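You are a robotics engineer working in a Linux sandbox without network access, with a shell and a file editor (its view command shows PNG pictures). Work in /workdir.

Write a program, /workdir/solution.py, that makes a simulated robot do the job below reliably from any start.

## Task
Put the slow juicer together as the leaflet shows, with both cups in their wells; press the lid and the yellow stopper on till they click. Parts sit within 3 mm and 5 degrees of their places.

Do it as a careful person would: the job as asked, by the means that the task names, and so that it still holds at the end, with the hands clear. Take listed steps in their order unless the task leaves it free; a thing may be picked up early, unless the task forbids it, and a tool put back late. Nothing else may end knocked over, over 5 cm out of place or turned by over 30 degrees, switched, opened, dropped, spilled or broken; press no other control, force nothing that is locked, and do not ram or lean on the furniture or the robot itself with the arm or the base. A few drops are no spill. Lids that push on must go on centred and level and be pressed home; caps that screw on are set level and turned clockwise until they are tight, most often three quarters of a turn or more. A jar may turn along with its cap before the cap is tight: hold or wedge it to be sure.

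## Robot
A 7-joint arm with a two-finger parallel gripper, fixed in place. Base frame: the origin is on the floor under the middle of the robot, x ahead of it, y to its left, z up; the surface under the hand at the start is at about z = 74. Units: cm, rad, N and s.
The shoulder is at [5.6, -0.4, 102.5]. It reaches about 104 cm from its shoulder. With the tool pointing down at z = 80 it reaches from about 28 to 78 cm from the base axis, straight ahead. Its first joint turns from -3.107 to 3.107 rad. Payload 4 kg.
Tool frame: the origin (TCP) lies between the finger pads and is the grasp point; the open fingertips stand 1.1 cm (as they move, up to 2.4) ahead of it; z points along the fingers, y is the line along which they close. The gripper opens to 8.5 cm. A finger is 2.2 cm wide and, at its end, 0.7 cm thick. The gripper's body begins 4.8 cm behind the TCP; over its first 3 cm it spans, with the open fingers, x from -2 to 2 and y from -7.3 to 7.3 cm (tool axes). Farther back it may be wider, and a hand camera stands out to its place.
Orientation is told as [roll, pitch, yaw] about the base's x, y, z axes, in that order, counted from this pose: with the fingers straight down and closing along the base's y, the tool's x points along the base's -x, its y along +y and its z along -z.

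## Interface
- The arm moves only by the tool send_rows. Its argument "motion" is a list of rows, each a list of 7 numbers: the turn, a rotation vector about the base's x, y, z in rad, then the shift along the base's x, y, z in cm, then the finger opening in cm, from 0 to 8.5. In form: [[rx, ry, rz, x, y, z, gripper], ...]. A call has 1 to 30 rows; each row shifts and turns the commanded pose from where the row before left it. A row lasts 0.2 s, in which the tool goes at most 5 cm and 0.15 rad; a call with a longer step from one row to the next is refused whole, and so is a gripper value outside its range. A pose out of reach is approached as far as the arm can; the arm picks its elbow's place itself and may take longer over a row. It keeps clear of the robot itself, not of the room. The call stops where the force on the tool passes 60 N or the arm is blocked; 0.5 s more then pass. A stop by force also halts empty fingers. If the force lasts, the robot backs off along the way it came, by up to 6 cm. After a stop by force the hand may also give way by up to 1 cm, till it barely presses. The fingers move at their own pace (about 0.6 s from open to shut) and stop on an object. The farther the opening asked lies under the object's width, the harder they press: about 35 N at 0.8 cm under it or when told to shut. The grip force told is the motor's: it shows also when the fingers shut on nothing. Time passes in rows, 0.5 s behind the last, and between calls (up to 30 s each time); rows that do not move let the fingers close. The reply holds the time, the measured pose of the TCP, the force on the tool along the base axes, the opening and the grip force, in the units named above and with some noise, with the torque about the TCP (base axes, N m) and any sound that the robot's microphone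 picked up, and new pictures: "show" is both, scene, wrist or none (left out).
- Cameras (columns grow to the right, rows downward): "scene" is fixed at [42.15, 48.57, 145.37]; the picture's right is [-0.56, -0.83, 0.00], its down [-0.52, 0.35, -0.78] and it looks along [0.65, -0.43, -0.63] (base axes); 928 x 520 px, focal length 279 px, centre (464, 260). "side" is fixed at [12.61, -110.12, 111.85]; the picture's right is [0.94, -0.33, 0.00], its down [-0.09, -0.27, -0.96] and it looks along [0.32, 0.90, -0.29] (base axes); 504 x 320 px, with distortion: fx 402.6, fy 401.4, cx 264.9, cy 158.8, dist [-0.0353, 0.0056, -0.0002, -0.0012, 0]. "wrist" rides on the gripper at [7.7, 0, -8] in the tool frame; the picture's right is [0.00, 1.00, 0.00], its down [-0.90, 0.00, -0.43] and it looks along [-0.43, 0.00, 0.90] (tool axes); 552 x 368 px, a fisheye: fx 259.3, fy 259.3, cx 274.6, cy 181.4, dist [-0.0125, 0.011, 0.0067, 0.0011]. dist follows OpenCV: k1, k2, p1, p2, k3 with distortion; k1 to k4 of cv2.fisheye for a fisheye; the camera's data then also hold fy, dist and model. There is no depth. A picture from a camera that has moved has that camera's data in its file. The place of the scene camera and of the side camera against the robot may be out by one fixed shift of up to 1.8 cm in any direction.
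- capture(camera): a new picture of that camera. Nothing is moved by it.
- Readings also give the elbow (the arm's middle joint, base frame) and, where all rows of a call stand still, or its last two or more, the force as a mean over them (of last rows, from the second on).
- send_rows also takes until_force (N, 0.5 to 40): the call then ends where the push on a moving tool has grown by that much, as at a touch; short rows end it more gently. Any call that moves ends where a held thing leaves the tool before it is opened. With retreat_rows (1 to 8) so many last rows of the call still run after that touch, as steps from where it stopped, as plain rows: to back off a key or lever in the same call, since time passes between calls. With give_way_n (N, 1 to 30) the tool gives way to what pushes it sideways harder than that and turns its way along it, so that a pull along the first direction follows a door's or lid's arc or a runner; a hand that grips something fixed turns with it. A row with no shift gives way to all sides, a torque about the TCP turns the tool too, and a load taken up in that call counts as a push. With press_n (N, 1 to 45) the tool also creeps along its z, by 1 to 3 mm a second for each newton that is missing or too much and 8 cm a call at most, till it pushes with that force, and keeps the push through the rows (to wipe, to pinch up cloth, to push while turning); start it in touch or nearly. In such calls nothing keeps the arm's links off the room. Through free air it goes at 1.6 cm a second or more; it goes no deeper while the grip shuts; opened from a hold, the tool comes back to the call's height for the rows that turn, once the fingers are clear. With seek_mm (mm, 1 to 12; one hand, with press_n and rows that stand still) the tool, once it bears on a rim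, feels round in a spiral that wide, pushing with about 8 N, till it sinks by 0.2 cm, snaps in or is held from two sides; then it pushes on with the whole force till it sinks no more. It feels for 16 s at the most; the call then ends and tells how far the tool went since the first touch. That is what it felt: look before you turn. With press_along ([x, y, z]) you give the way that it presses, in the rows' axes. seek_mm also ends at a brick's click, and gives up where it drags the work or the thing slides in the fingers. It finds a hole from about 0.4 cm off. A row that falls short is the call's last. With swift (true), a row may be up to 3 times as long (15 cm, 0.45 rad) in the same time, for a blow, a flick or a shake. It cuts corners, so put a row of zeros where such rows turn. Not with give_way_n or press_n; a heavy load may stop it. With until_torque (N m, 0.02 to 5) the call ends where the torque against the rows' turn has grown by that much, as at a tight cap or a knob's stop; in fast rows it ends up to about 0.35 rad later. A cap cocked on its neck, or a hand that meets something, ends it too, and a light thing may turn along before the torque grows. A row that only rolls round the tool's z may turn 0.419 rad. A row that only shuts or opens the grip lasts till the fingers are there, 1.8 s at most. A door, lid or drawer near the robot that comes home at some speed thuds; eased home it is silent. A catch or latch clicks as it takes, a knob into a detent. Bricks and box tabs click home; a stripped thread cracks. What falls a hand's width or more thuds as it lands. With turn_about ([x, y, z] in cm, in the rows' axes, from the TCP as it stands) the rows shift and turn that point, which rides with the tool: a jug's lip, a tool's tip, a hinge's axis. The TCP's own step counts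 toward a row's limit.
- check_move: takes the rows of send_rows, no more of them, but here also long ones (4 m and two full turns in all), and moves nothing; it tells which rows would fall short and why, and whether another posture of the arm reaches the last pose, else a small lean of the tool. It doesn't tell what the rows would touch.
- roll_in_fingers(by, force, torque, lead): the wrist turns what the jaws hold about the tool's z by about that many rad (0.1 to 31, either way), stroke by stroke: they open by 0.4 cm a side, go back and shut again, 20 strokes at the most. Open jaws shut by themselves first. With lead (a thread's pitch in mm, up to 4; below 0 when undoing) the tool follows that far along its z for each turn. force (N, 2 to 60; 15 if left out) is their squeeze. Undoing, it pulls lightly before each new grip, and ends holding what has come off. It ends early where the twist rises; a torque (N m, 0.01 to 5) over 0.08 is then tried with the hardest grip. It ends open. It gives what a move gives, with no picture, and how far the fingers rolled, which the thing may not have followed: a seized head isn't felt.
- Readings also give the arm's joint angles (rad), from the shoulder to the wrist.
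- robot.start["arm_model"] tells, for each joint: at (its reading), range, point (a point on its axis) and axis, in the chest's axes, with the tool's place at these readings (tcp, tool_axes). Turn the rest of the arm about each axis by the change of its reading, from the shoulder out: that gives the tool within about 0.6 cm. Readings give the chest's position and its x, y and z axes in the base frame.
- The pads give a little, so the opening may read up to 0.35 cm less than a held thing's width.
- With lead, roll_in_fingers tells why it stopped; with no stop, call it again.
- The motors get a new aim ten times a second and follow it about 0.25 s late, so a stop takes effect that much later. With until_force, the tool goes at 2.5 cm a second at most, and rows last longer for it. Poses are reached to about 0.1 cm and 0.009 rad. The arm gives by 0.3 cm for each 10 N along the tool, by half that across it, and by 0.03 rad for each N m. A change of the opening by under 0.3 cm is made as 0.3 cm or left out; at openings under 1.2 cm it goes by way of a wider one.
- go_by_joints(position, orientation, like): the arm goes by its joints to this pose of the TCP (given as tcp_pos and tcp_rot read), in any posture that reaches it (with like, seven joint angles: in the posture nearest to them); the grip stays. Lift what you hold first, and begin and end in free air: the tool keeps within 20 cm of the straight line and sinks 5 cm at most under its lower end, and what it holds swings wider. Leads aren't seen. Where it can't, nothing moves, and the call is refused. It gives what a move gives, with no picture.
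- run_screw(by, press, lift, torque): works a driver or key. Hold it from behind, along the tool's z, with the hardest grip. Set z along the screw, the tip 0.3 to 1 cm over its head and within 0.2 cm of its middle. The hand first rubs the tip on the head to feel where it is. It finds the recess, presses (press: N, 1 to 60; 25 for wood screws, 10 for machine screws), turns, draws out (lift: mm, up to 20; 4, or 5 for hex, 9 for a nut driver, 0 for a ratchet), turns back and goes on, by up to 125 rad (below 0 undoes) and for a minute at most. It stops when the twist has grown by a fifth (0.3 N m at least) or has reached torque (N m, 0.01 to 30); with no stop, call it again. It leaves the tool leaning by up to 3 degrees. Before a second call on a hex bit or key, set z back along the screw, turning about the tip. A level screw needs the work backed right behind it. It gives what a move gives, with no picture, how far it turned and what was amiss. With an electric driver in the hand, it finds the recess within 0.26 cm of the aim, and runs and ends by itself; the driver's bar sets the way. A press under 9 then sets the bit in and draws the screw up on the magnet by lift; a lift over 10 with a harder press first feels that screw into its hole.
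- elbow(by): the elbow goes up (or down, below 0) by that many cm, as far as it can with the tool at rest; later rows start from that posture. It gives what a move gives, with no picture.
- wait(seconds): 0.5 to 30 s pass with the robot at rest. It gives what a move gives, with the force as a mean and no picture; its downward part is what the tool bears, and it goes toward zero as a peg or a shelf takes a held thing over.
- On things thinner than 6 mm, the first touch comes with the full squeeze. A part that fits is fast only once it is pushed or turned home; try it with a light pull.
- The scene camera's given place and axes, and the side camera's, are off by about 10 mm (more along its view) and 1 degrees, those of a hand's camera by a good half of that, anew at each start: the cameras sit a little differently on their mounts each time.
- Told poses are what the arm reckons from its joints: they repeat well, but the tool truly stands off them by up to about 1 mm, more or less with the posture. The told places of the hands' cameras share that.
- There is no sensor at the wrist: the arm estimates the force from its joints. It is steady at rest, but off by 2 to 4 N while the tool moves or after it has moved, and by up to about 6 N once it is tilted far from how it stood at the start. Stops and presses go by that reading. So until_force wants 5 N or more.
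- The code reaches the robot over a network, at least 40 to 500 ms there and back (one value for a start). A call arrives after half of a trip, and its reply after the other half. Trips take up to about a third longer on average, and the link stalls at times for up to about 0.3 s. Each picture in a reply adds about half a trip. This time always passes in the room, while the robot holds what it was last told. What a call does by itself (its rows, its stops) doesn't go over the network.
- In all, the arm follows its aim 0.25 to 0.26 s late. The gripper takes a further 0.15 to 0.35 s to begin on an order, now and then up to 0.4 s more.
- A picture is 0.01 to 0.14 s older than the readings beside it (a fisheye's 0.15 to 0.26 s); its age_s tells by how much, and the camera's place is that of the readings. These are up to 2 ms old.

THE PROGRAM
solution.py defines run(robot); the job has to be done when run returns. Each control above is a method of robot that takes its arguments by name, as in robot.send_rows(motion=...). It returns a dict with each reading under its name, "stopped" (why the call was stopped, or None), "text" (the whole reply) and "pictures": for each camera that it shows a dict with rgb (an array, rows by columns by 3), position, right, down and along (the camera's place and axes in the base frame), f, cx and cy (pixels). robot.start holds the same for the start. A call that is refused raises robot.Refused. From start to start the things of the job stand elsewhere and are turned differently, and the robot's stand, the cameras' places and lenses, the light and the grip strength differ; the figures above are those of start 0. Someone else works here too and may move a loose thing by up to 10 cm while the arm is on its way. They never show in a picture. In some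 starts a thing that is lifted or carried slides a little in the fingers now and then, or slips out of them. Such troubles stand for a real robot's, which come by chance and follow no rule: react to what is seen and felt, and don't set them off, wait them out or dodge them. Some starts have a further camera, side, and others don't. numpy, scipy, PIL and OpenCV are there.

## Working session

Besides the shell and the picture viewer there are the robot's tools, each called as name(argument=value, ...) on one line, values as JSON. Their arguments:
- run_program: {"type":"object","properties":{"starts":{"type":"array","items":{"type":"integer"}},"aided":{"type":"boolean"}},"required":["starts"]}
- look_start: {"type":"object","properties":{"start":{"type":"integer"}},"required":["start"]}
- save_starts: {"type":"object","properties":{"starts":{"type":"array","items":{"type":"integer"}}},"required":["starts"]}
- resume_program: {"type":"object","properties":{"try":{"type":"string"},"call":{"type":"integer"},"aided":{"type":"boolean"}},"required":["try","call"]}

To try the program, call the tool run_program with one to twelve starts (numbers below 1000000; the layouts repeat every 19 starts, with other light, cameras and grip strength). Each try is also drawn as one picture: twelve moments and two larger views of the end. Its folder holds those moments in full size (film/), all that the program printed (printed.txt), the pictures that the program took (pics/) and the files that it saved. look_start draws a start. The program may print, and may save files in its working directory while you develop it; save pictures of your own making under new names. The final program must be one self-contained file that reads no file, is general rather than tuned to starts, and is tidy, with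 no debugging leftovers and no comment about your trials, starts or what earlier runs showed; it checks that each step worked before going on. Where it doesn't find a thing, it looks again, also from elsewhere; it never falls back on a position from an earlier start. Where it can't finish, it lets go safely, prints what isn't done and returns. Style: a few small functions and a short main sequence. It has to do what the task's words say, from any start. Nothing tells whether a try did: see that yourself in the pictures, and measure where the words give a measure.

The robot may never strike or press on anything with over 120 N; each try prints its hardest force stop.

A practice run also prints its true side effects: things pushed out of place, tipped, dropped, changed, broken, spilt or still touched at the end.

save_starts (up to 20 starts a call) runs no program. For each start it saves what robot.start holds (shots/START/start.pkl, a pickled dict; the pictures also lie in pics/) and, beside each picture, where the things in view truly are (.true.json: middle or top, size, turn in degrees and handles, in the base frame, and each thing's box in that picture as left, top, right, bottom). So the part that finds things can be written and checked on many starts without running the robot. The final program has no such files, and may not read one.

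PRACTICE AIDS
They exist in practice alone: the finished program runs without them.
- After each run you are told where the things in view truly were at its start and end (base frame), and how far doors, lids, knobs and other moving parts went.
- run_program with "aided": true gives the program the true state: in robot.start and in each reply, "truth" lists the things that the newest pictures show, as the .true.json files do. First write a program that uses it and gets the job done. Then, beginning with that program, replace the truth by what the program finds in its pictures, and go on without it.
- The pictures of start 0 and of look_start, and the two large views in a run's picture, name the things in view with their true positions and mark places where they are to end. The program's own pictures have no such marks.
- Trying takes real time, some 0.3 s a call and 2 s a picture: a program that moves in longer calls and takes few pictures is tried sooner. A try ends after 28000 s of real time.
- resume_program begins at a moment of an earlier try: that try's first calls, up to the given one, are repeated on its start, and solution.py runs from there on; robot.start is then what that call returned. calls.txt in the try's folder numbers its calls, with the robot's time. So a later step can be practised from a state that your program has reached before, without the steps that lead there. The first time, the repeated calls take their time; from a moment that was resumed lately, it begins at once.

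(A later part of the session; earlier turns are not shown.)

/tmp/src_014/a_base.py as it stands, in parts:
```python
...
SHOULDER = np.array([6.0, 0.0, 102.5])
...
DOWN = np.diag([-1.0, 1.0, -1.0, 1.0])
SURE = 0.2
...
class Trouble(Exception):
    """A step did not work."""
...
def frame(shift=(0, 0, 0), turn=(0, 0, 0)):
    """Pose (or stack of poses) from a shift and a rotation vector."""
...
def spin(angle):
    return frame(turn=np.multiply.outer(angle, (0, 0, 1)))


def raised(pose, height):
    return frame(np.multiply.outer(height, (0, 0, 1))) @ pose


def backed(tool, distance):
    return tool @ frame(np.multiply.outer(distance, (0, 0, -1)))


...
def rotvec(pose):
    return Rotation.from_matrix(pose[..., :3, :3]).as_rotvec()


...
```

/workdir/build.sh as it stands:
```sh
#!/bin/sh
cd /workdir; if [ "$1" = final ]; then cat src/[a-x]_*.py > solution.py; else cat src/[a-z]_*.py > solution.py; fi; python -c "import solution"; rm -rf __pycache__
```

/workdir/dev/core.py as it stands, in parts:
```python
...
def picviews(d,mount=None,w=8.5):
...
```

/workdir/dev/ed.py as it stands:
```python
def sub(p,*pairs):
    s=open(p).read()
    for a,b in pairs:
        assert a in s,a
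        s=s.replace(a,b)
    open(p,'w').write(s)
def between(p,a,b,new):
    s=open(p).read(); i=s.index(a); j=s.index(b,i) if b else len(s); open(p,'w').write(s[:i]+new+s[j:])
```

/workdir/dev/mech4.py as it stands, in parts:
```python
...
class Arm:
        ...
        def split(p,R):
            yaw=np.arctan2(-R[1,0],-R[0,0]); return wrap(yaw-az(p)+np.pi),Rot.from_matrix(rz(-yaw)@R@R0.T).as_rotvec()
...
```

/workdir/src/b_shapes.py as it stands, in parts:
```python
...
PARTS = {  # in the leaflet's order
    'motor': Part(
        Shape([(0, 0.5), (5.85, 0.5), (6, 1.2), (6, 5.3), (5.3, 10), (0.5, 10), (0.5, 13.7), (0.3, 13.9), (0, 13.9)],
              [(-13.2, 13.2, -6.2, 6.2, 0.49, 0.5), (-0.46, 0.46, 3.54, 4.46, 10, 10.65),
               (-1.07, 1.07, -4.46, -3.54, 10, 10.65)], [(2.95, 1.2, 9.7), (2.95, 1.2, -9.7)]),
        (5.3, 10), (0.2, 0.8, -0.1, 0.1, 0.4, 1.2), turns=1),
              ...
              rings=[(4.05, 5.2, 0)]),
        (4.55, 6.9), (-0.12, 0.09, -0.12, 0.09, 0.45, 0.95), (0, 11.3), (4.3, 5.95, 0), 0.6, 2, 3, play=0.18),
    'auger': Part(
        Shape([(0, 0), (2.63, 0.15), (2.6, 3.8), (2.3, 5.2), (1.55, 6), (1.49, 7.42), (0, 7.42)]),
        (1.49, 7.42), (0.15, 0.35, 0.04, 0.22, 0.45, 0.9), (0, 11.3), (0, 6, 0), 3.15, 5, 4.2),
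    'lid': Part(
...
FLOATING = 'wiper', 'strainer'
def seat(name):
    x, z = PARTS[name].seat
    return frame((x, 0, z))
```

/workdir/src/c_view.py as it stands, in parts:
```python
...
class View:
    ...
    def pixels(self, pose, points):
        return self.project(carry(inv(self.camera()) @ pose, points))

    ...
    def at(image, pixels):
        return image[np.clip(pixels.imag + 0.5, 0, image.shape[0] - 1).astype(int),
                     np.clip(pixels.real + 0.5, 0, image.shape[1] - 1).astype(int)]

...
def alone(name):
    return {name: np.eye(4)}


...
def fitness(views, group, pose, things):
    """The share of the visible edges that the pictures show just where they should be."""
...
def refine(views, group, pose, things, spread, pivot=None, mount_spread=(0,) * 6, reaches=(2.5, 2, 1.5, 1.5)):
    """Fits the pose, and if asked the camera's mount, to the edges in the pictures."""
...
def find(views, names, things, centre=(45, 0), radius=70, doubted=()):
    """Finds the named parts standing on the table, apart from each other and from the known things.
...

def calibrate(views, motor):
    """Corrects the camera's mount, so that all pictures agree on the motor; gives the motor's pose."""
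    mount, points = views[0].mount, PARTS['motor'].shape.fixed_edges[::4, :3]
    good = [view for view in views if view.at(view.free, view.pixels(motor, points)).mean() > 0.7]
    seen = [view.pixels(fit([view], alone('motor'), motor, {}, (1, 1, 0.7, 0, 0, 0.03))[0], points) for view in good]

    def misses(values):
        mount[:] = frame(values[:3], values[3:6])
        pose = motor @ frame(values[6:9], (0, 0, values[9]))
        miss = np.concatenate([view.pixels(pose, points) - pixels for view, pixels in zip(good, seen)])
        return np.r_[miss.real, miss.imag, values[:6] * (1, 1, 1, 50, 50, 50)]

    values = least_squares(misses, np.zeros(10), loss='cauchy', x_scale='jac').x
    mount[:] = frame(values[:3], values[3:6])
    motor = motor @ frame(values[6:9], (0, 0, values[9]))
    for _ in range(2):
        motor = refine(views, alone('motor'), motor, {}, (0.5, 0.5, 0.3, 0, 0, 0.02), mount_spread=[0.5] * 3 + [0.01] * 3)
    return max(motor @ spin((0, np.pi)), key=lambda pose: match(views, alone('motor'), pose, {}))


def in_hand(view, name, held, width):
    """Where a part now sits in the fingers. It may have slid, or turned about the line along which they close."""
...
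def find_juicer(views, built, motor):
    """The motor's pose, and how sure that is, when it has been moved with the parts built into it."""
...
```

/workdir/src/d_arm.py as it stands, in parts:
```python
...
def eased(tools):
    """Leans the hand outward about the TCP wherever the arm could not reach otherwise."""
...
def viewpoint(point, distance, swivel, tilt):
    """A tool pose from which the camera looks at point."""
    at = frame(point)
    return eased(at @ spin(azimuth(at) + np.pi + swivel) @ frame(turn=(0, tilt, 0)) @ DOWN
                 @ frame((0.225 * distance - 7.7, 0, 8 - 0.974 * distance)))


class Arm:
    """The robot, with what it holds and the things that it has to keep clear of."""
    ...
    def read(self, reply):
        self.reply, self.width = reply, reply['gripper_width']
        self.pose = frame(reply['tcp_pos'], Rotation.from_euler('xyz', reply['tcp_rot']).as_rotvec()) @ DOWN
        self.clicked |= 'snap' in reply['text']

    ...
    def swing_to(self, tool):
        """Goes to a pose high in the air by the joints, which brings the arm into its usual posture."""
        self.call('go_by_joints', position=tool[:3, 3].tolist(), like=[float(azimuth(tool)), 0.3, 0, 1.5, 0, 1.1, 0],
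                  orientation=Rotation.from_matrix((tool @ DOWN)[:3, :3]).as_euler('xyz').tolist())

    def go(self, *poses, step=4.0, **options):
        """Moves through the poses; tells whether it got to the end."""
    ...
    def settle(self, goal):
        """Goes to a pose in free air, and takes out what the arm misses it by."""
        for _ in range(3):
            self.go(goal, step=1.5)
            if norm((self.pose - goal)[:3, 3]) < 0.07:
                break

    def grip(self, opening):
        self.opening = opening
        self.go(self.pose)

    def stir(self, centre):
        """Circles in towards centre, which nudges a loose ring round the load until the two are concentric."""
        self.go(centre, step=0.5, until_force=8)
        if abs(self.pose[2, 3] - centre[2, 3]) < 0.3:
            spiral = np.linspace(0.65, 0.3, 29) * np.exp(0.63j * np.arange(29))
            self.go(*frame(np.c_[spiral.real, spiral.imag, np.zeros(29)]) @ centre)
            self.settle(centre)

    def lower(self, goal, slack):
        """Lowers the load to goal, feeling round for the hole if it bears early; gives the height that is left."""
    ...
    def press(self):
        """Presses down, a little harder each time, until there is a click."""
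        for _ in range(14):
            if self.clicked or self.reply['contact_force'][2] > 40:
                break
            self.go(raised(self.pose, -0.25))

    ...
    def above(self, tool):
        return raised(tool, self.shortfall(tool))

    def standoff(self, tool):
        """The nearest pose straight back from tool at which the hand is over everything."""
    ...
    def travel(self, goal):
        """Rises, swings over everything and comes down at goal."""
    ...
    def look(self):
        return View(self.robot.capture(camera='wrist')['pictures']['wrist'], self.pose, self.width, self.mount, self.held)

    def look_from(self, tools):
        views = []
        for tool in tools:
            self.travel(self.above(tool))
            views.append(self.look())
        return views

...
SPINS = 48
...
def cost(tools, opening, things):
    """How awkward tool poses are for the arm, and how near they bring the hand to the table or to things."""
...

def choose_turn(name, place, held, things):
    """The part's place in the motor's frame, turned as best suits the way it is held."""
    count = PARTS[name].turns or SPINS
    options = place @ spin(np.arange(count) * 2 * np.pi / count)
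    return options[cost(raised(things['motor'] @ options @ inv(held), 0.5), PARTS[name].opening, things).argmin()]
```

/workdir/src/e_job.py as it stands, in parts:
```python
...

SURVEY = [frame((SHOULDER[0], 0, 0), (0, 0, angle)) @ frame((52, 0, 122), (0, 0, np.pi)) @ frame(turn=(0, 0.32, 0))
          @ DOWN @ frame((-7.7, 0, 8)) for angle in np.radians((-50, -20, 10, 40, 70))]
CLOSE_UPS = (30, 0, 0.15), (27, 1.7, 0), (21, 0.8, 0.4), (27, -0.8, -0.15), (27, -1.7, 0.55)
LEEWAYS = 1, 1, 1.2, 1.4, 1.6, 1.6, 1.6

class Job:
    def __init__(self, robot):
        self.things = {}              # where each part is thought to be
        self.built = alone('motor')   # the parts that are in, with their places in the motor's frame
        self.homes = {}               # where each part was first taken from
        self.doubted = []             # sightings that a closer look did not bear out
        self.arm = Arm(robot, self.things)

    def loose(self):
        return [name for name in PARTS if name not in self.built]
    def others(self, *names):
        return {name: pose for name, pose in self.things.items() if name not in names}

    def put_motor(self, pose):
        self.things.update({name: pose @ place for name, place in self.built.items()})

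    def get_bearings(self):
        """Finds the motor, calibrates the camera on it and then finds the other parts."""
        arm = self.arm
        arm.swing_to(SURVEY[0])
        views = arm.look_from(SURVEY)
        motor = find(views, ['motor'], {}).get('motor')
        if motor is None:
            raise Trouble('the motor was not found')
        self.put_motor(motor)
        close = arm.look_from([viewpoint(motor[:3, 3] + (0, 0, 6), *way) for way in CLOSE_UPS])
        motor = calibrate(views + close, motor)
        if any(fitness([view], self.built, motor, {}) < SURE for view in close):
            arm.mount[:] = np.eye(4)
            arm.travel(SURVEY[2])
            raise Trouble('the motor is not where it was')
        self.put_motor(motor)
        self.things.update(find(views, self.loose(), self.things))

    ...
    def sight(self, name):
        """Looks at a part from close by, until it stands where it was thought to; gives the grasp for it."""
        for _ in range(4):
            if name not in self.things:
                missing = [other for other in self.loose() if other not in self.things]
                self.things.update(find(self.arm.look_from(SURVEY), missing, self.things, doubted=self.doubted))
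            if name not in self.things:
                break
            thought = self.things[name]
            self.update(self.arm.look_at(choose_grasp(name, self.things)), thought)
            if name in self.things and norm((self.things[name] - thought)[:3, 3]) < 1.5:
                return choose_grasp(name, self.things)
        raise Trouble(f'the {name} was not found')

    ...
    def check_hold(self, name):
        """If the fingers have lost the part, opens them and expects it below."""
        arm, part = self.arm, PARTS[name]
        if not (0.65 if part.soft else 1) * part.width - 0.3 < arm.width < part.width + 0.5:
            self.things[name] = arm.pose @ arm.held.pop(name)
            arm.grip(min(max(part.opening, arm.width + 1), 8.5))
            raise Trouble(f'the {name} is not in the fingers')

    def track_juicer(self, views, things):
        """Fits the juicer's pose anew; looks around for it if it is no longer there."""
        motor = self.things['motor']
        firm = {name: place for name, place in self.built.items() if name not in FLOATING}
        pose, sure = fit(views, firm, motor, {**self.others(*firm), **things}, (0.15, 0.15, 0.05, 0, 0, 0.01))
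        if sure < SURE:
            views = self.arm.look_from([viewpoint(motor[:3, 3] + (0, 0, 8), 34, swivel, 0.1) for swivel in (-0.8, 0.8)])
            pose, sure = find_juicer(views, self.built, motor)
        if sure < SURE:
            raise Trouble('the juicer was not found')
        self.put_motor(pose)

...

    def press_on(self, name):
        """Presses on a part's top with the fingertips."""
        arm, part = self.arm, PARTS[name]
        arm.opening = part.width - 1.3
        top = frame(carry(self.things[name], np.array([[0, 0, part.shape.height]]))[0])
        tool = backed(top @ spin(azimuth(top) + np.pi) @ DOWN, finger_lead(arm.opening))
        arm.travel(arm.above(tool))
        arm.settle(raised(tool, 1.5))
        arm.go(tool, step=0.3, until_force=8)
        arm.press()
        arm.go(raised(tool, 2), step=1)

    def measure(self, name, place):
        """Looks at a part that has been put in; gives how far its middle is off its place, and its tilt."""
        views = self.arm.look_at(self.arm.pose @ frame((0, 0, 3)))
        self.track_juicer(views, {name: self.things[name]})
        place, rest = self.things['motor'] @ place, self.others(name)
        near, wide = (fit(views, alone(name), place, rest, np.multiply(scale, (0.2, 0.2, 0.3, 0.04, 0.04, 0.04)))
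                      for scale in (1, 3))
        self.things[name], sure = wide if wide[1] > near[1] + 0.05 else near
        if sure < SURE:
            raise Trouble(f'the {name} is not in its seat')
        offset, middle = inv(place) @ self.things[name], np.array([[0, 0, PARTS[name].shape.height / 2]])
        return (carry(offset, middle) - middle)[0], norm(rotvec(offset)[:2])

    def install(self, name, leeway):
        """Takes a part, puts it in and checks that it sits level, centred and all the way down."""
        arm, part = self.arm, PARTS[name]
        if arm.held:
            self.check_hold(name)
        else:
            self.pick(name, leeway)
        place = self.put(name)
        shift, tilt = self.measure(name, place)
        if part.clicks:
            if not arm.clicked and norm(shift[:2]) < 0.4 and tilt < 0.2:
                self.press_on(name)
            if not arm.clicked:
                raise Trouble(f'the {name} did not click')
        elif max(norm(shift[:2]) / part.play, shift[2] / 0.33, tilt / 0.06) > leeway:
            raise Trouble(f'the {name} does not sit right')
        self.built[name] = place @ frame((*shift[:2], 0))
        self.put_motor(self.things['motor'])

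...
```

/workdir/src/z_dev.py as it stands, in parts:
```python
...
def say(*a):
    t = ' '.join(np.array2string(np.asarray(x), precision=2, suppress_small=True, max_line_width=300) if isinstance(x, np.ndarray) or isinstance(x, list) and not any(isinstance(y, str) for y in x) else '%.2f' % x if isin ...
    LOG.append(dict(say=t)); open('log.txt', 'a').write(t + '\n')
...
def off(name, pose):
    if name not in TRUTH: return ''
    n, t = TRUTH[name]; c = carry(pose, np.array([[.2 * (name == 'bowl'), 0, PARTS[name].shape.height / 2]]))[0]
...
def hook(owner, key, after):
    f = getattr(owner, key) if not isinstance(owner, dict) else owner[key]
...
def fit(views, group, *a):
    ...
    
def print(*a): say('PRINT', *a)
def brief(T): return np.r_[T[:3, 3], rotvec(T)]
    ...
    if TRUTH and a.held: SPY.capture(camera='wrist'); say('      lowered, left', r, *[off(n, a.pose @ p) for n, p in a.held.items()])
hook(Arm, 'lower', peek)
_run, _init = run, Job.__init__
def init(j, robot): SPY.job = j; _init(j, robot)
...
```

View /tmp/a.png

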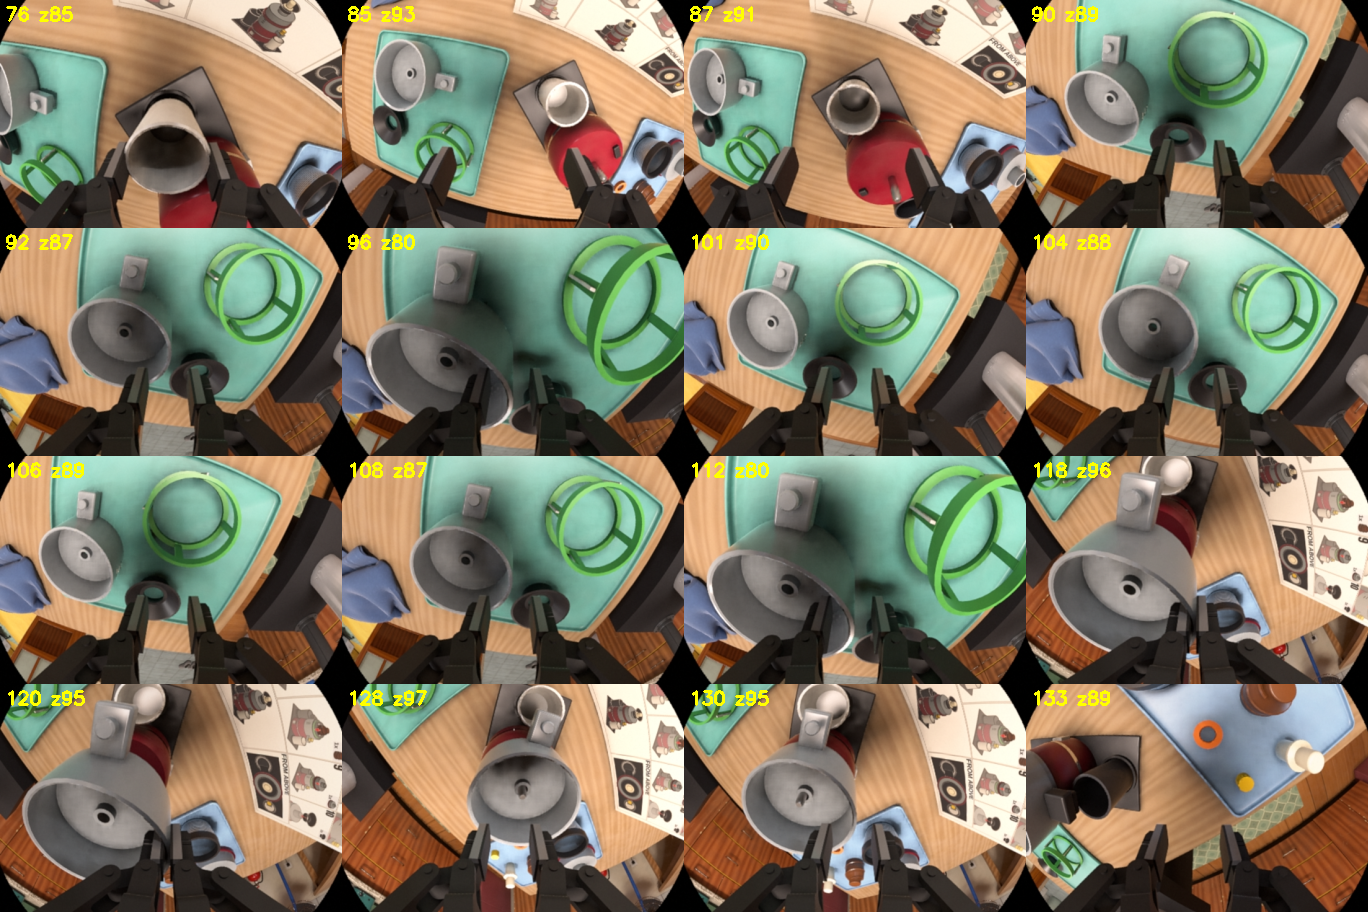

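```bash
cd /workdir && cp -r src /tmp/src_017 && cat > /tmp/e1.py <<'EOF'
exec(open('/workdir/dev/ed.py').read())
sub('src/c_view.py',
('''def calibrate(views, motor):
    """Corrects the camera's mount, so that all pictures agree on the motor; gives the motor's pose."""
    mount, points = views[0].mount, PARTS['motor'].shape.fixed_edges[::4, :3]
    good = [view for view in views if view.at(view.free, view.pixels(motor, points)).mean() > 0.7]
    seen = [view.pixels(fit([view], alone('motor'), motor, {}, (1, 1, 0.7, 0, 0, 0.03))[0], points) for view in good]
''','''def motor_in(view, near):
    """The motor as one picture shows it, before the camera is calibrated, and how sure that is."""
    return fit([view], alone('motor'), near, {}, (1, 1, 1, 0, 0, 0.03))


def find_motor(views):
    """Looks for the motor in each picture by itself; gives the sighting that the others bear out best."""
    sightings = [pose for view in views for pose in find([view], ['motor'], {}).values()]
    if not sightings:
        raise Trouble('the motor was not found')
    return max(sightings, key=lambda pose: sum(motor_in(view, pose)[1] for view in views))


def calibrate(views, motor):
    """Corrects the camera's mount, so that all pictures agree on the motor; gives the motor's pose."""
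    mount, points = views[0].mount, PARTS['motor'].shape.fixed_edges[::4, :3]
    good = [view for view in views if view.at(view.free, view.pixels(motor, points)).mean() > 0.7]
    seen = [view.pixels(motor_in(view, motor)[0], points) for view in good]
'''))
sub('src/b_shapes.py',("play=0.18","play=0.17"),("(0, 6, 0), 3.15, 5, 4.2)","(0, 6, 0), 3.15, 5, 4.2, play=0.5)"))
between('src/d_arm.py','def choose_turn',None,'''def choose_turn(name, held, things):
    """The turn about its axis in which the part, as it is held, is best put in."""
    count = PARTS[name].turns or SPINS
    turns = spin(np.arange(count) * 2 * np.pi / count)
    tools = things['motor'] @ seat(name) @ turns @ inv(held)
    return turns[cost(raised(tools, 0.5), PARTS[name].opening, things).argmin()]
''')
sub('src/e_job.py',
('''        motor = find(views, ['motor'], {}).get('motor')
        if motor is None:
            raise Trouble('the motor was not found')
''','''        motor = find_motor(views)
'''))
between('src/e_job.py','    def track_juicer','    def press_on','''    def track_bowl(self, views, things):
        """Fits the bowl by itself, as it has some play on the motor."""
        if 'bowl' in self.built:
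            self.things['bowl'] = refine(views, alone('bowl'), self.things['bowl'], {**self.others('bowl'), **things},
                                         (0.1, 0.1, 0, 0, 0, 0.01))
            self.built['bowl'] = inv(self.things['motor']) @ self.things['bowl']

    def track_juicer(self, views, things):
        """Fits the juicer's pose anew; looks around for it if it is no longer there."""
        motor = self.things['motor']
        firm = {name: place for name, place in self.built.items() if name not in FLOATING}
        pose, sure = fit(views, firm, motor, {**self.others(*firm), **things}, (0.15, 0.15, 0.05, 0, 0, 0.01))
        if sure < SURE:
            views = self.arm.look_from([viewpoint(motor[:3, 3] + (0, 0, 8), 34, swivel, 0.1) for swivel in (-0.8, 0.8)])
            pose, sure = find_juicer(views, self.built, motor)
        if sure < SURE:
            raise Trouble('the juicer was not found')
        self.put_motor(pose)
        self.track_bowl(views, things)

    def place_for(self, name, turn):
        """Where the part belongs: between its drawn place and that on the part which guides it."""
        guide, drawn = PARTS[name].onto, self.things['motor'] @ seat(name)
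        guided = self.things[guide] @ inv(seat(guide)) @ seat(name)
        return frame(0.75 * (guided - drawn)[:3, 3]) @ drawn @ turn

    def take_aim(self, name, turn):
        """Sees how the part sits in the fingers and where the juicer stands; gives the tool pose that seats it."""
        arm = self.arm
        self.check_hold(name)
        view = arm.look()
        arm.held[name] = in_hand(view, name, arm.held[name], arm.width)
        self.track_juicer([view], {name: view.tool @ arm.held[name]})
        return self.place_for(name, turn) @ inv(arm.held[name])

    def line_up(self, name):
        """Brings the part just over its seat; gives its turn about its axis and the tool pose that seats it."""
        arm, part = self.arm, PARTS[name]
        for _ in range(4):
            turn = choose_turn(name, arm.held[name], self.things)
            arm.travel(arm.above(self.place_for(name, turn) @ inv(arm.held[name])))
            goal = self.take_aim(name, turn)
            if norm((goal - arm.pose)[:2, 3]) < 1.5 and norm(rotvec(goal @ inv(arm.pose))) < 0.2:
                arm.go(eased(raised(goal, arm.pose[2, 3] - goal[2, 3])), raised(goal, part.hover), step=2)
                goal = self.take_aim(name, turn)
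                if norm((goal - arm.pose)[:2, 3]) < 0.7:
                    arm.settle(raised(goal, part.hover))
                    return turn, goal
        raise Trouble(f'the {name} could not be lined up')

    def centre(self, name, turn):
        """Slides a part that rests in the bowl, and is still held, to the middle."""
        arm = self.arm
        for _ in range(3):
            views = [arm.look()]
            self.track_bowl(views, {})
            place = self.place_for(name, turn)
            pose, sure = fit(views, alone(name), place, self.things, (0.2, 0.2, 0.1, 0, 0, 0))
            shift = (place - pose)[:2, 3]
            if sure < SURE or not 0.06 < norm(shift) < 0.5:
                break
            arm.go(frame((*shift, 0)) @ arm.pose)

    def put(self, name):
        """Puts the held part into its seat and lets go of it; gives its turn about its axis."""
        arm, part = self.arm, PARTS[name]
        turn, goal = self.line_up(name)
        arm.clicked = False
        if name == 'strainer':
            arm.stir(raised(goal, 1))
        if arm.lower(goal, 0.45 if part.clicks else 0.25) > 1.3:
            arm.go(raised(goal, part.hover), step=1)
            raise Trouble(f'the {name} did not go in')
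        self.check_hold(name)
        if name == 'strainer':
            self.centre(name, turn)
        if part.clicks:
            arm.press()
        arm.grip(part.opening)
        self.things[name] = self.place_for(name, turn)
        arm.held = {}
        arm.go(backed(arm.pose, 3), step=1.5)
        return turn

''')
sub('src/e_job.py',
("def measure(self, name, place):","def measure(self, name, turn):"),
("place, rest = self.things['motor'] @ place, self.others(name)","place, rest = self.place_for(name, turn), self.others(name)"),
('''        place = self.put(name)
        shift, tilt = self.measure(name, place)
''','''        turn = self.put(name)
        shift, tilt = self.measure(name, turn)
'''),
("max(norm(shift[:2]) / part.play, shift[2] / 0.33, tilt / 0.06) > leeway:","max(norm(shift[:2]), shift[2] - 0.03, 5 * tilt) > leeway * part.play:"),
("self.built[name] = place @ frame((*shift[:2], 0))","self.built[name] = inv(self.things['motor']) @ self.place_for(name, turn) @ frame((*shift[:2], 0))"))
sub('src/z_dev.py',("hook(Arm, 'lower', peek)","""hook(Arm, 'lower', peek)
hook(Job, 'track_bowl', lambda r, j, v, t: 'bowl' in j.built and say('      motor fit bowl', brief(j.built['bowl']), off('bowl', j.things['bowl'])))"""),
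("    return r\n    \n","    elif isinstance(a[2], tuple) and a[2][:3] == (0.2, 0.2, 0.1): say('      centre', (a[0] - r[0])[:3, 3], r[1], SPY.job.arm.pose[:3, 3], SPY.job.arm.reply['contact_force'])\n    return r\n\n"))
EOF
python /tmp/e1.py && ./build.sh && cat > /tmp/t1.py <<'EOF'
exec(open('/workdir/dev/core.py').read())
import time
rng=np.random.default_rng(1)
for d in sorted(glob.glob('/workdir/runs/017_*')):
    d=d.split('/')[-1]
    ns,get=picviews(d)
    k=16 if d.endswith('74') else 11 if d[-2:] in('68','71') else 1
    res=[]
    for trial in range(4):
        views=[get(n) for n in ns[k:k+10]]
        err=np.eye(4) if trial==0 else frame(rng.normal(size=3)*(.5,.5,1.2),rng.normal(size=3)*.008)
        mount=np.eye(4)
        for v in views: v.mount=mount; v.told=v.told@err
        t=time.time()
        try: m0=find_motor(views[:5])
        except Trouble: print(d,'not found',err[:3,3]); continue
        t=time.time()-t; m=calibrate(views,m0)
        print(d,err[:3,3],'first',m0[:3,3],'cal',m[:3,3],round(np.degrees(rotvec(m)[2])),'mount',(err@mount)[:3,3],'minfit %.2f'%min(fitness([v],alone('motor'),m,{}) for v in views[5:]),'%.1fs'%t)
EOF
OMP_NUM_THREADS=1 python /tmp/t1.py
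```

```text
017_start68 [0. 0. 0.] first [ 47.16 -12.03  74.26] cal [ 47.26 -11.86  74.  ] -18 mount [-0.26 -0.47  0.11] minfit 0.51 6.1s
017_start68 [0.17 0.41 0.4 ] first [ 45.93 -11.84  74.01] cal [ 47.26 -11.86  74.01] -18 mount [-0.27 -0.47  0.11] minfit 0.51 6.2s
017_start68 [-0.27  0.29  0.44] first [ 46.75 -11.71  74.02] cal [ 47.26 -11.86  74.01] -18 mount [-0.27 -0.47  0.11] minfit 0.51 5.5s
017_start68 [-0.37 -0.08 -0.58] first [ 47.53 -12.01  74.36] cal [ 47.26 -11.86  74.  ] -18 mount [-0.26 -0.47  0.11] minfit 0.51 6.1s
017_start69 [0. 0. 0.] first [53.68 36.28 74.12] cal [53.59 37.59 74.01] 22 mount [-0.05  0.23 -0.26] minfit 0.49 7.6s
017_start69 [-0.39 -0.13  0.01] first [53.96 37.78 74.35] cal [53.59 37.59 74.01] 22 mount [-0.05  0.23 -0.26] minfit 0.49 7.6s
017_start69 [-1.36 -0.94 -0.21] first [52.94 39.18 74.23] cal [53.59 37.59 74.01] 22 mount [-0.05  0.23 -0.26] minfit 0.49 7.2s
017_start69 [ 1.06 -0.56 -0.45] first [55.6  38.59 74.36] cal [53.59 37.59 74.01] 22 mount [-0.05  0.23 -0.26] minfit 0.49 7.8s
017_start70 [0. 0. 0.] first [ 45.01 -21.2   74.12] cal [ 44.55 -22.81  74.05] -147 mount [0.8  0.12 0.34] minfit 0.59 6.8s
017_start70 [-0.26 -0.82  0.2 ] first [ 45.88 -20.23  73.9 ] cal [ 44.55 -22.81  74.05] -147 mount [0.8  0.12 0.34] minfit 0.59 6.0s
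017_start70 [-0.04 -0.47 -0.12] first [ 45.63 -21.14  74.12] cal [ 44.55 -22.81  74.05] -147 mount [0.8  0.12 0.34] minfit 0.59 6.5s
017_start70 [0.3  0.45 0.39] first [ 44.81 -22.08  74.43] cal [ 44.54 -22.81  74.05] -147 mount [0.8  0.12 0.34] minfit 0.59 6.4s
017_start71 [0. 0. 0.] first [61.89 20.83 73.93] cal [63.19 21.3  74.02] 48 mount [-0.09 -0.76 -0.47] minfit 0.56 6.9s
017_start71 [ 0.44 -0.54  1.1 ] first [62.76 21.11 73.96] cal [63.19 21.3  74.02] 48 mount [-0.09 -0.76 -0.47] minfit 0.56 6.5s
017_start71 [ 0.03  0.14 -1.18] first [62.15 22.35 74.55] cal [63.19 21.3  74.02] 48 mount [-0.09 -0.76 -0.47] minfit 0.56 8.2s
017_start71 [ 0.12  0.38 -1.98] first [62.39 20.97 74.63] cal [63.19 21.3  74.02] 48 mount [-0.09 -0.76 -0.47] minfit 0.56 7.4s
017_start72 [0. 0. 0.] first [52.73 28.58 74.36] cal [52.94 28.48 74.01] 62 mount [-0.01  0.17  0.79] minfit 0.52 7.7s
017_start72 [-0.41  0.38  0.3 ] first [52.6  29.05 74.43] cal [52.94 28.48 74.01] 62 mount [-0.01  0.17  0.79] minfit 0.52 7.1s
017_start72 [-0.06 -0.22  0.93] first [52.71 28.77 74.24] cal [52.94 28.48 74.01] 62 mount [-0.01  0.17  0.79] minfit 0.52 7.2s
017_start72 [ 0.44  0.34 -0.77] first [52.9  28.41 74.49] cal [52.94 28.48 74.01] 62 mount [-0.01  0.17  0.79] minfit 0.52 7.0s
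017_start73 [0. 0. 0.] first [42.64 29.21 74.22] cal [42.53 29.36 74.02] 52 mount [-0.18  0.09  0.35] minfit 0.59 7.0s
017_start73 [ 0.44  0.13 -0.11] first [42.23 28.05 74.37] cal [42.53 29.36 74.02] 52 mount [-0.18  0.09  0.35] minfit 0.59 6.8s
017_start73 [-0.07  0.02 -1.71] first [43.19 29.13 74.28] cal [42.53 29.36 74.02] 52 mount [-0.18  0.09  0.35] minfit 0.59 6.9s
017_start73 [-0.06  0.33  1.46] first [42.01 28.19 74.34] cal [42.53 29.36 74.02] 52 mount [-0.18  0.09  0.35] minfit 0.59 7.1s
017_start74 [0. 0. 0.] first [56.66 27.91 73.98] cal [56.5  29.34 73.99] -92 mount [ 0.18  0.37 -1.65] minfit 0.56 8.6s
017_start74 [ 0.88 -0.06 -0.83] first [56.97 28.16 73.86] cal [56.5  29.34 73.99] -92 mount [ 0.18  0.37 -1.65] minfit 0.56 8.0s
017_start74 [ 0.02  0.01 -0.86] first [56.17 30.25 73.8 ] cal [56.5  29.34 73.99] -92 mount [ 0.18  0.37 -1.65] minfit 0.56 6.3s
017_start74 [ 0.76 -0.76 -2.96] first [56.99 27.93 74.26] cal [56.5  29.34 73.99] -92 mount [ 0.18  0.37 -1.65] minfit 0.56 7.5s
017_start75 [0. 0. 0.] first [39.95 24.36 74.41] cal [40.37 25.36 74.05] 51 mount [ 0.11 -0.58  0.31] minfit 0.53 5.8s
017_start75 [-0.63  0.29 -1.01] first [38.99 26.47 74.27] cal [40.37 25.36 74.06] 51 mount [ 0.1  -0.58  0.3 ] minfit 0.53 6.4s
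017_start75 [-0.2   0.14 -0.21] first [39.03 24.82 74.43] cal [40.37 25.36 74.05] 51 mount [ 0.11 -0.58  0.31] minfit 0.53 6.2s
017_start75 [ 0.   -0.56 -1.31] first [40.2  25.4  74.83] cal [40.37 25.36 74.05] 51 mount [ 0.11 -0.58  0.31] minfit 0.53 6.2s
017_start76 [0. 0. 0.] first [ 50.08 -23.38  74.18] cal [ 49.92 -23.82  74.04] 46 mount [ 0.2  -0.23  0.77] minfit 0.56 5.9s
017_start76 [ 0.26 -0.21 -0.27] first [ 49.86 -23.64  74.24] cal [ 49.92 -23.82  74.04] 46 mount [ 0.2  -0.23  0.77] minfit 0.56 6.2s
017_start76 [ 0.42 -0.3  -1.27] first [ 50.26 -23.69  74.4 ] cal [ 49.92 -23.82  74.04] 46 mount [ 0.2  -0.23  0.77] minfit 0.56 6.5s
017_start76 [-0.59  0.08 -2.57] first [ 50.61 -22.96  74.51] cal [ 49.92 -23.82  74.05] 46 mount [ 0.2  -0.22  0.78] minfit 0.56 5.4s
017_start77 [0. 0. 0.] first [47.15 34.52 73.93] cal [46.72 34.3  73.99] 63 mount [ 0.47  0.26 -0.44] minfit 0.53 6.6s
017_start77 [-0.31  0.12  0.84] first [47.41 31.68 74.17] cal [46.72 34.3  73.99] 63 mount [ 0.47  0.26 -0.44] minfit 0.53 6.8s
017_start77 [-0.3  -0.06 -0.09] first [45.73 34.42 74.03] cal [46.72 34.3  73.99] 63 mount [ 0.47  0.26 -0.44] minfit 0.53 5.3s
017_start77 [-0.84  0.41 -0.69] first [46.53 35.18 74.24] cal [46.72 34.3  73.99] 63 mount [ 0.47  0.26 -0.44] minfit 0.53 5.6s
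```

```bash
cd /workdir && cat > /tmp/e2.py <<'EOF'
exec(open('/workdir/dev/ed.py').read())
between('src/e_job.py','SURVEY = ','CLOSE_UPS','''CLOSE_UPS_''')
sub('src/e_job.py',('CLOSE_UPS_CLOSE_UPS','''SURVEYS = (0, 52), (0.26, 47), (-0.26, 55)
CLOSE_UPS'''),
('''class Job:
''','''def lookout(angle, radius=52):
    """A tool pose high over the table."""
    camera = frame((SHOULDER[0], 0, 0), (0, 0, angle)) @ frame((radius, 0, 122), (0, 0, np.pi))
    return camera @ frame(turn=(0, 0.32, 0)) @ DOWN @ frame((-7.7, 0, 8))


class Job:
'''),
('''        self.arm = Arm(robot, self.things)
''','''        self.surveys = itertools.cycle(SURVEYS)
        self.arm = Arm(robot, self.things)
'''),
('''    def get_bearings(self):''','''    def survey(self):
        """Views of the whole table, each time from other places."""
        offset, radius = next(self.surveys)
        return self.arm.look_from([lookout(angle + offset, radius) for angle in np.linspace(-0.87, 1.22, 5)])

    def get_bearings(self):'''),
('''        arm.swing_to(SURVEY[0])
        views = arm.look_from(SURVEY)
''','''        arm.swing_to(lookout(-0.87))
        views = self.survey()
'''),
("            arm.travel(SURVEY[2])\n            raise","            arm.travel(lookout(0))\n            raise"),
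("self.arm.look_from(SURVEY)","self.survey()"),
("arm.travel(SURVEY[2])","arm.travel(lookout(0.17))"))
EOF
python /tmp/e2.py && ./build.sh && grep -n "SURVEY\|lookout" src/*.py dev/dry.py
```

```text
src/e_job.py:5:SURVEYS = (0, 52), (0.26, 47), (-0.26, 55)
src/e_job.py:10:def lookout(angle, radius=52):
src/e_job.py:22:        self.surveys = itertools.cycle(SURVEYS)
src/e_job.py:37:        return self.arm.look_from([lookout(angle + offset, radius) for angle in np.linspace(-0.87, 1.22, 5)])
src/e_job.py:42:        arm.swing_to(lookout(-0.87))
src/e_job.py:50:            arm.travel(lookout(0))
src/e_job.py:255:        arm.travel(lookout(0.17))
dev/dry.py:4:    def __init__(s): s.T=SURVEY[0]; s.start=s.rep(); s.worst=np.zeros(4); s.least=np.full(4,99.); s.rows=0
dev/dry.py:19:    arm.look_from(SURVEY); arm.look_from([viewpoint(things['motor'][:3,3]+(0,0,6),*w) for w in CLOSE_UPS])
dev/dry.py:24:    F.check="end"; arm.look_from([viewpoint(things["motor"][:3,3]+(0,0,12),36,s,-.1) for s in (-1.5,0,1.5)]); arm.travel(SURVEY[2])
```

run_program(starts=[74,57,70,77,50,68], aided=true)

```text
start 74: the program ran to its end; ended at 631 s after 317 calls; force stops 0; side effects: none; picture: runs/018_start74/film.png
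truly, at the start (base frame, cm): juicer motor middle [56.6, 29.4, 80.9], turned -92.0 degrees; juice cup middle [73.1, -13.2, 78.4], turned -41.0 degrees; pulp cup middle [15.6, 42.2, 78.4], turned 8.0 degrees; juicer bowl middle [34.8, 54.6, 77.4], turned -45.0 degrees; seal ring middle [64.1, 6.1, 74.9], turned -41.0 degrees; wiper frame middle [32.1, 38.9, 77.3], turned -45.0 degrees; strainer middle [75.1, 14.8, 77.8], turned 133.0 degrees; auger middle [70.9, 0.1, 78.1], turned -41.0 degrees; hopper middle [23.3, 49.9, 76.2], turned -45.0 degrees; pusher middle [64.5, -5.6, 78.5], turned -41.0 degrees; juicer lid middle [83.8, 3.5, 78.3], turned -41.0 degrees; spout stopper middle [58.5, -0.3, 75.4], turned -41.0 degrees; blue draining tray middle [73.6, 1.7, 74.6], turned -41.0 degrees
truly, at the end (base frame, cm): juicer motor middle [56.6, 29.4, 80.9], turned -92.0 degrees; juice cup middle [56.2, 19.7, 78.8], turned 16.0 degrees; pulp cup middle [56.9, 39.2, 78.8], turned -10.0 degrees; juicer bowl middle [56.5, 29.2, 87.0], turned -92.0 degrees; seal ring middle [56.5, 29.4, 85.8], turned -62.0 degrees; wiper frame middle [56.5, 29.4, 88.2], turned -89.0 degrees; strainer middle [56.6, 29.5, 88.7], turned 145.0 degrees; auger middle [56.6, 29.4, 89.0], turned -15.0 degrees; hopper middle [56.5, 29.5, 97.3], turned -17.0 degrees; pusher middle [56.5, 29.4, 97.0], turned -6.0 degrees; juicer lid middle [56.5, 29.4, 93.0], turned -17.0 degrees; spout stopper middle [56.2, 21.5, 87.6], turned 30.0 degrees; blue draining tray middle [73.6, 1.7, 74.6], turned -41.0 degrees

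start 57: the program ran to its end; ended at 593 s after 305 calls; force stops 0; side effects: none; picture: runs/018_start57/film.png
truly, at the start (base frame, cm): juicer motor middle [49.9, -23.8, 80.9], turned 45.0 degrees; juice cup middle [31.7, -64.7, 78.4], turned -87.0 degrees; pulp cup middle [40.6, 26.9, 78.0], turned -128.0 degrees; juicer bowl middle [53.8, 8.6, 77.4], turned -90.0 degrees; seal ring middle [39.3, -44.9, 74.9], turned -87.0 degrees; wiper frame middle [40.8, -0.7, 77.3], turned -90.0 degrees; strainer middle [51.3, -45.4, 77.8], turned 69.0 degrees; auger middle [39.7, -53.8, 78.1], turned -87.0 degrees; hopper middle [42.3, 13.3, 76.2], turned -90.0 degrees; pusher middle [31.2, -53.2, 78.5], turned -87.0 degrees; juicer lid middle [51.0, -60.8, 78.3], turned -87.0 degrees; spout stopper middle [30.8, -45.2, 75.4], turned -87.0 degrees
truly, at the end (base frame, cm): juicer motor middle [49.9, -23.8, 80.9], turned 45.0 degrees; juice cup middle [56.6, -16.9, 78.8], turned -4.0 degrees; pulp cup middle [43.1, -30.7, 78.8], turned -158.0 degrees; juicer bowl middle [50.0, -23.7, 87.0], turned 45.0 degrees; seal ring middle [49.9, -23.9, 85.8], turned -73.0 degrees; wiper frame middle [50.0, -23.8, 88.2], turned -134.0 degrees; strainer middle [49.9, -23.9, 88.7], turned 87.0 degrees; auger middle [49.9, -23.8, 89.0], turned -58.0 degrees; hopper middle [49.9, -23.9, 97.3], turned 151.0 degrees; pusher middle [49.9, -23.9, 97.0], turned -51.0 degrees; juicer lid middle [49.9, -23.9, 93.0], turned -64.0 degrees; spout stopper middle [55.4, -18.2, 87.6], turned -4.0 degrees; teal draining tray middle [44.8, 6.3, 74.6], turned -90.0 degrees

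start 70: the program ran to its end; ended at 545 s after 315 calls; force stops 0; side effects: none; picture: runs/018_start70/film.png
truly, at the start (base frame, cm): juicer motor middle [44.5, -22.9, 80.9], turned -147.0 degrees; juice cup middle [36.0, -65.8, 78.4], turned -82.0 degrees; pulp cup middle [30.2, 25.6, 78.0], turned -80.0 degrees; juicer bowl middle [53.8, 8.6, 77.4], turned -90.0 degrees; seal ring middle [41.8, -45.4, 74.9], turned -82.0 degrees; wiper frame middle [40.8, -0.7, 77.3], turned -90.0 degrees; strainer middle [54.6, -46.7, 77.8], turned -82.0 degrees; auger middle [43.0, -54.3, 78.1], turned -82.0 degrees; hopper middle [42.3, 13.3, 76.2], turned -90.0 degrees; pusher middle [34.5, -54.4, 78.5], turned -82.0 degrees; juicer lid middle [54.9, -60.2, 78.3], turned -82.0 degrees; spout stopper middle [33.4, -46.5, 75.4], turned -82.0 degrees; blue draining tray middle [46.1, -54.9, 74.6], turned -82.0 degrees
truly, at the end (base frame, cm): juicer motor middle [44.5, -22.9, 80.9], turned -147.0 degrees; juice cup middle [36.3, -28.1, 78.8], turned -22.0 degrees; pulp cup middle [52.7, -17.6, 78.8], turned -129.0 degrees; juicer bowl middle [44.4, -23.0, 87.0], turned -147.0 degrees; seal ring middle [44.5, -22.9, 85.8], turned -72.0 degrees; wiper frame middle [44.6, -22.9, 88.2], turned -147.0 degrees; strainer middle [44.6, -22.9, 88.7], turned -87.0 degrees; auger middle [44.5, -22.9, 89.0], turned -78.0 degrees; hopper middle [44.5, -23.0, 97.3], turned 160.0 degrees; pusher middle [44.6, -23.0, 97.0], turned -50.0 degrees; juicer lid middle [44.5, -22.9, 93.0], turned -58.0 degrees; spout stopper middle [37.9, -27.2, 87.6], turned -18.0 degrees; teal draining tray middle [44.8, 6.3, 74.6], turned -90.0 degrees

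start 77: the program ran to its end; ended at 511 s after 297 calls; force stops 0; side effects: none; picture: runs/018_start77/film.png
truly, at the start (base frame, cm): juicer motor middle [46.7, 34.3, 80.9], turned 63.0 degrees; juice cup middle [66.5, -4.2, 78.4], turned -43.0 degrees; pulp cup middle [0.5, 62.8, 78.0], turned -175.0 degrees; juicer bowl middle [27.1, 61.2, 77.4], turned -41.0 degrees; seal ring middle [58.0, 15.4, 74.9], turned -43.0 degrees; wiper frame middle [24.1, 41.6, 77.3], turned -125.0 degrees; strainer middle [67.0, 24.4, 77.8], turned 75.0 degrees; auger middle [64.6, 9.2, 78.1], turned -43.0 degrees; hopper middle [16.0, 55.6, 76.2], turned -41.0 degrees; pusher middle [58.1, 3.7, 78.5], turned -43.0 degrees; juicer lid middle [77.6, 12.2, 78.3], turned -43.0 degrees; spout stopper middle [52.2, 9.2, 75.4], turned -43.0 degrees; blue draining tray middle [67.4, 10.7, 74.6], turned -43.0 degrees
truly, at the end (base frame, cm): juicer motor middle [46.7, 34.3, 80.9], turned 63.0 degrees; juice cup middle [51.1, 42.9, 78.8], turned 6.0 degrees; pulp cup middle [42.3, 25.7, 78.8], turned 117.0 degrees; juicer bowl middle [46.7, 34.5, 87.0], turned 63.0 degrees; seal ring middle [46.6, 34.3, 85.8], turned 33.0 degrees; wiper frame middle [46.6, 34.4, 88.2], turned -117.0 degrees; strainer middle [46.6, 34.3, 88.7], turned 94.0 degrees; auger middle [46.7, 34.3, 89.0], turned -9.0 degrees; hopper middle [46.6, 34.3, 97.3], turned -14.0 degrees; pusher middle [46.7, 34.3, 97.0], turned -11.0 degrees; juicer lid middle [46.6, 34.3, 93.0], turned -11.0 degrees; spout stopper middle [50.2, 41.3, 87.6], turned 23.0 degrees; blue draining tray middle [67.4, 10.7, 74.6], turned -43.0 degrees

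start 50: the program ran to its end; ended at 667 s after 322 calls; force stops 0; side effects: none; picture: runs/018_start50/film.png
truly, at the start (base frame, cm): juicer motor middle [53.5, 37.7, 80.9], turned 22.0 degrees; juice cup middle [74.9, -7.3, 78.4], turned -46.0 degrees; pulp cup middle [15.9, 52.4, 78.4], turned -45.0 degrees; juicer bowl middle [35.5, 61.8, 77.4], turned -45.0 degrees; seal ring middle [67.5, 12.6, 74.9], turned -46.0 degrees; wiper frame middle [30.4, 43.7, 77.3], turned -81.0 degrees; strainer middle [80.8, 20.9, 77.8], turned -127.0 degrees; auger middle [73.7, 6.1, 78.1], turned -46.0 degrees; hopper middle [24.0, 57.0, 76.2], turned -45.0 degrees; pusher middle [66.9, 0.9, 78.5], turned -46.0 degrees; juicer lid middle [86.8, 8.4, 78.3], turned -46.0 degrees; spout stopper middle [61.4, 6.7, 75.4], turned -46.0 degrees; teal draining tray middle [30.7, 53.8, 74.6], turned -45.0 degrees
truly, at the end (base frame, cm): juicer motor middle [51.9, 28.1, 80.9], turned 29.0 degrees; juice cup middle [60.3, 32.8, 78.8], turned -9.0 degrees; pulp cup middle [43.4, 23.4, 78.8], turned -71.0 degrees; juicer bowl middle [52.0, 28.3, 87.0], turned 29.0 degrees; seal ring middle [51.8, 28.2, 85.8], turned 68.0 degrees; wiper frame middle [51.8, 28.3, 88.2], turned -151.0 degrees; strainer middle [51.7, 28.1, 88.7], turned -128.0 degrees; auger middle [51.9, 28.2, 89.0], turned -34.0 degrees; hopper middle [51.8, 28.2, 97.3], turned -23.0 degrees; pusher middle [51.8, 28.2, 97.0], turned -16.0 degrees; juicer lid middle [51.8, 28.2, 93.0], turned -24.0 degrees; spout stopper middle [58.7, 32.1, 87.6], turned -95.0 degrees; blue draining tray middle [76.6, 7.5, 74.6], turned -46.0 degrees

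start 68: the program ran to its end; ended at 600 s after 301 calls; force stops 0; side effects: none; picture: runs/018_start68/film.png
truly, at the start (base frame, cm): juicer motor middle [46.8, -17.0, 80.9], turned -17.0 degrees; juice cup middle [32.5, -53.2, 78.4], turned -93.0 degrees; pulp cup middle [32.9, 25.2, 78.4], turned -86.0 degrees; juicer bowl middle [53.8, 19.3, 77.4], turned -86.0 degrees; seal ring middle [41.9, -34.1, 74.9], turned -93.0 degrees; wiper frame middle [41.4, 9.2, 77.3], turned -86.0 degrees; strainer middle [54.2, -37.7, 77.8], turned -93.0 degrees; auger middle [41.4, -43.1, 78.1], turned -93.0 degrees; hopper middle [42.0, 23.3, 76.2], turned -86.0 degrees; pusher middle [33.0, -41.7, 78.5], turned -93.0 degrees; juicer lid middle [52.1, -51.1, 78.3], turned -93.0 degrees; spout stopper middle [33.4, -33.7, 75.4], turned -93.0 degrees; blue draining tray middle [44.4, -44.2, 74.6], turned -93.0 degrees
truly, at the end (base frame, cm): juicer motor middle [46.8, -17.0, 80.9], turned -17.0 degrees; juice cup middle [56.0, -19.8, 78.8], turned -55.0 degrees; pulp cup middle [37.6, -14.0, 78.8], turned -178.0 degrees; juicer bowl middle [46.9, -17.1, 87.0], turned -17.0 degrees; seal ring middle [46.7, -17.0, 85.8], turned -67.0 degrees; wiper frame middle [46.8, -17.0, 88.2], turned -108.0 degrees; strainer middle [46.7, -17.0, 88.7], turned -71.0 degrees; auger middle [46.8, -17.0, 89.0], turned -31.0 degrees; hopper middle [46.6, -17.1, 97.3], turned 167.0 degrees; pusher middle [46.7, -17.1, 97.0], turned -58.0 degrees; juicer lid middle [46.7, -17.1, 93.0], turned -72.0 degrees; spout stopper middle [54.2, -19.4, 87.6], turned -142.0 degrees; teal draining tray middle [45.0, 16.4, 74.6], turned -86.0 degrees
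```

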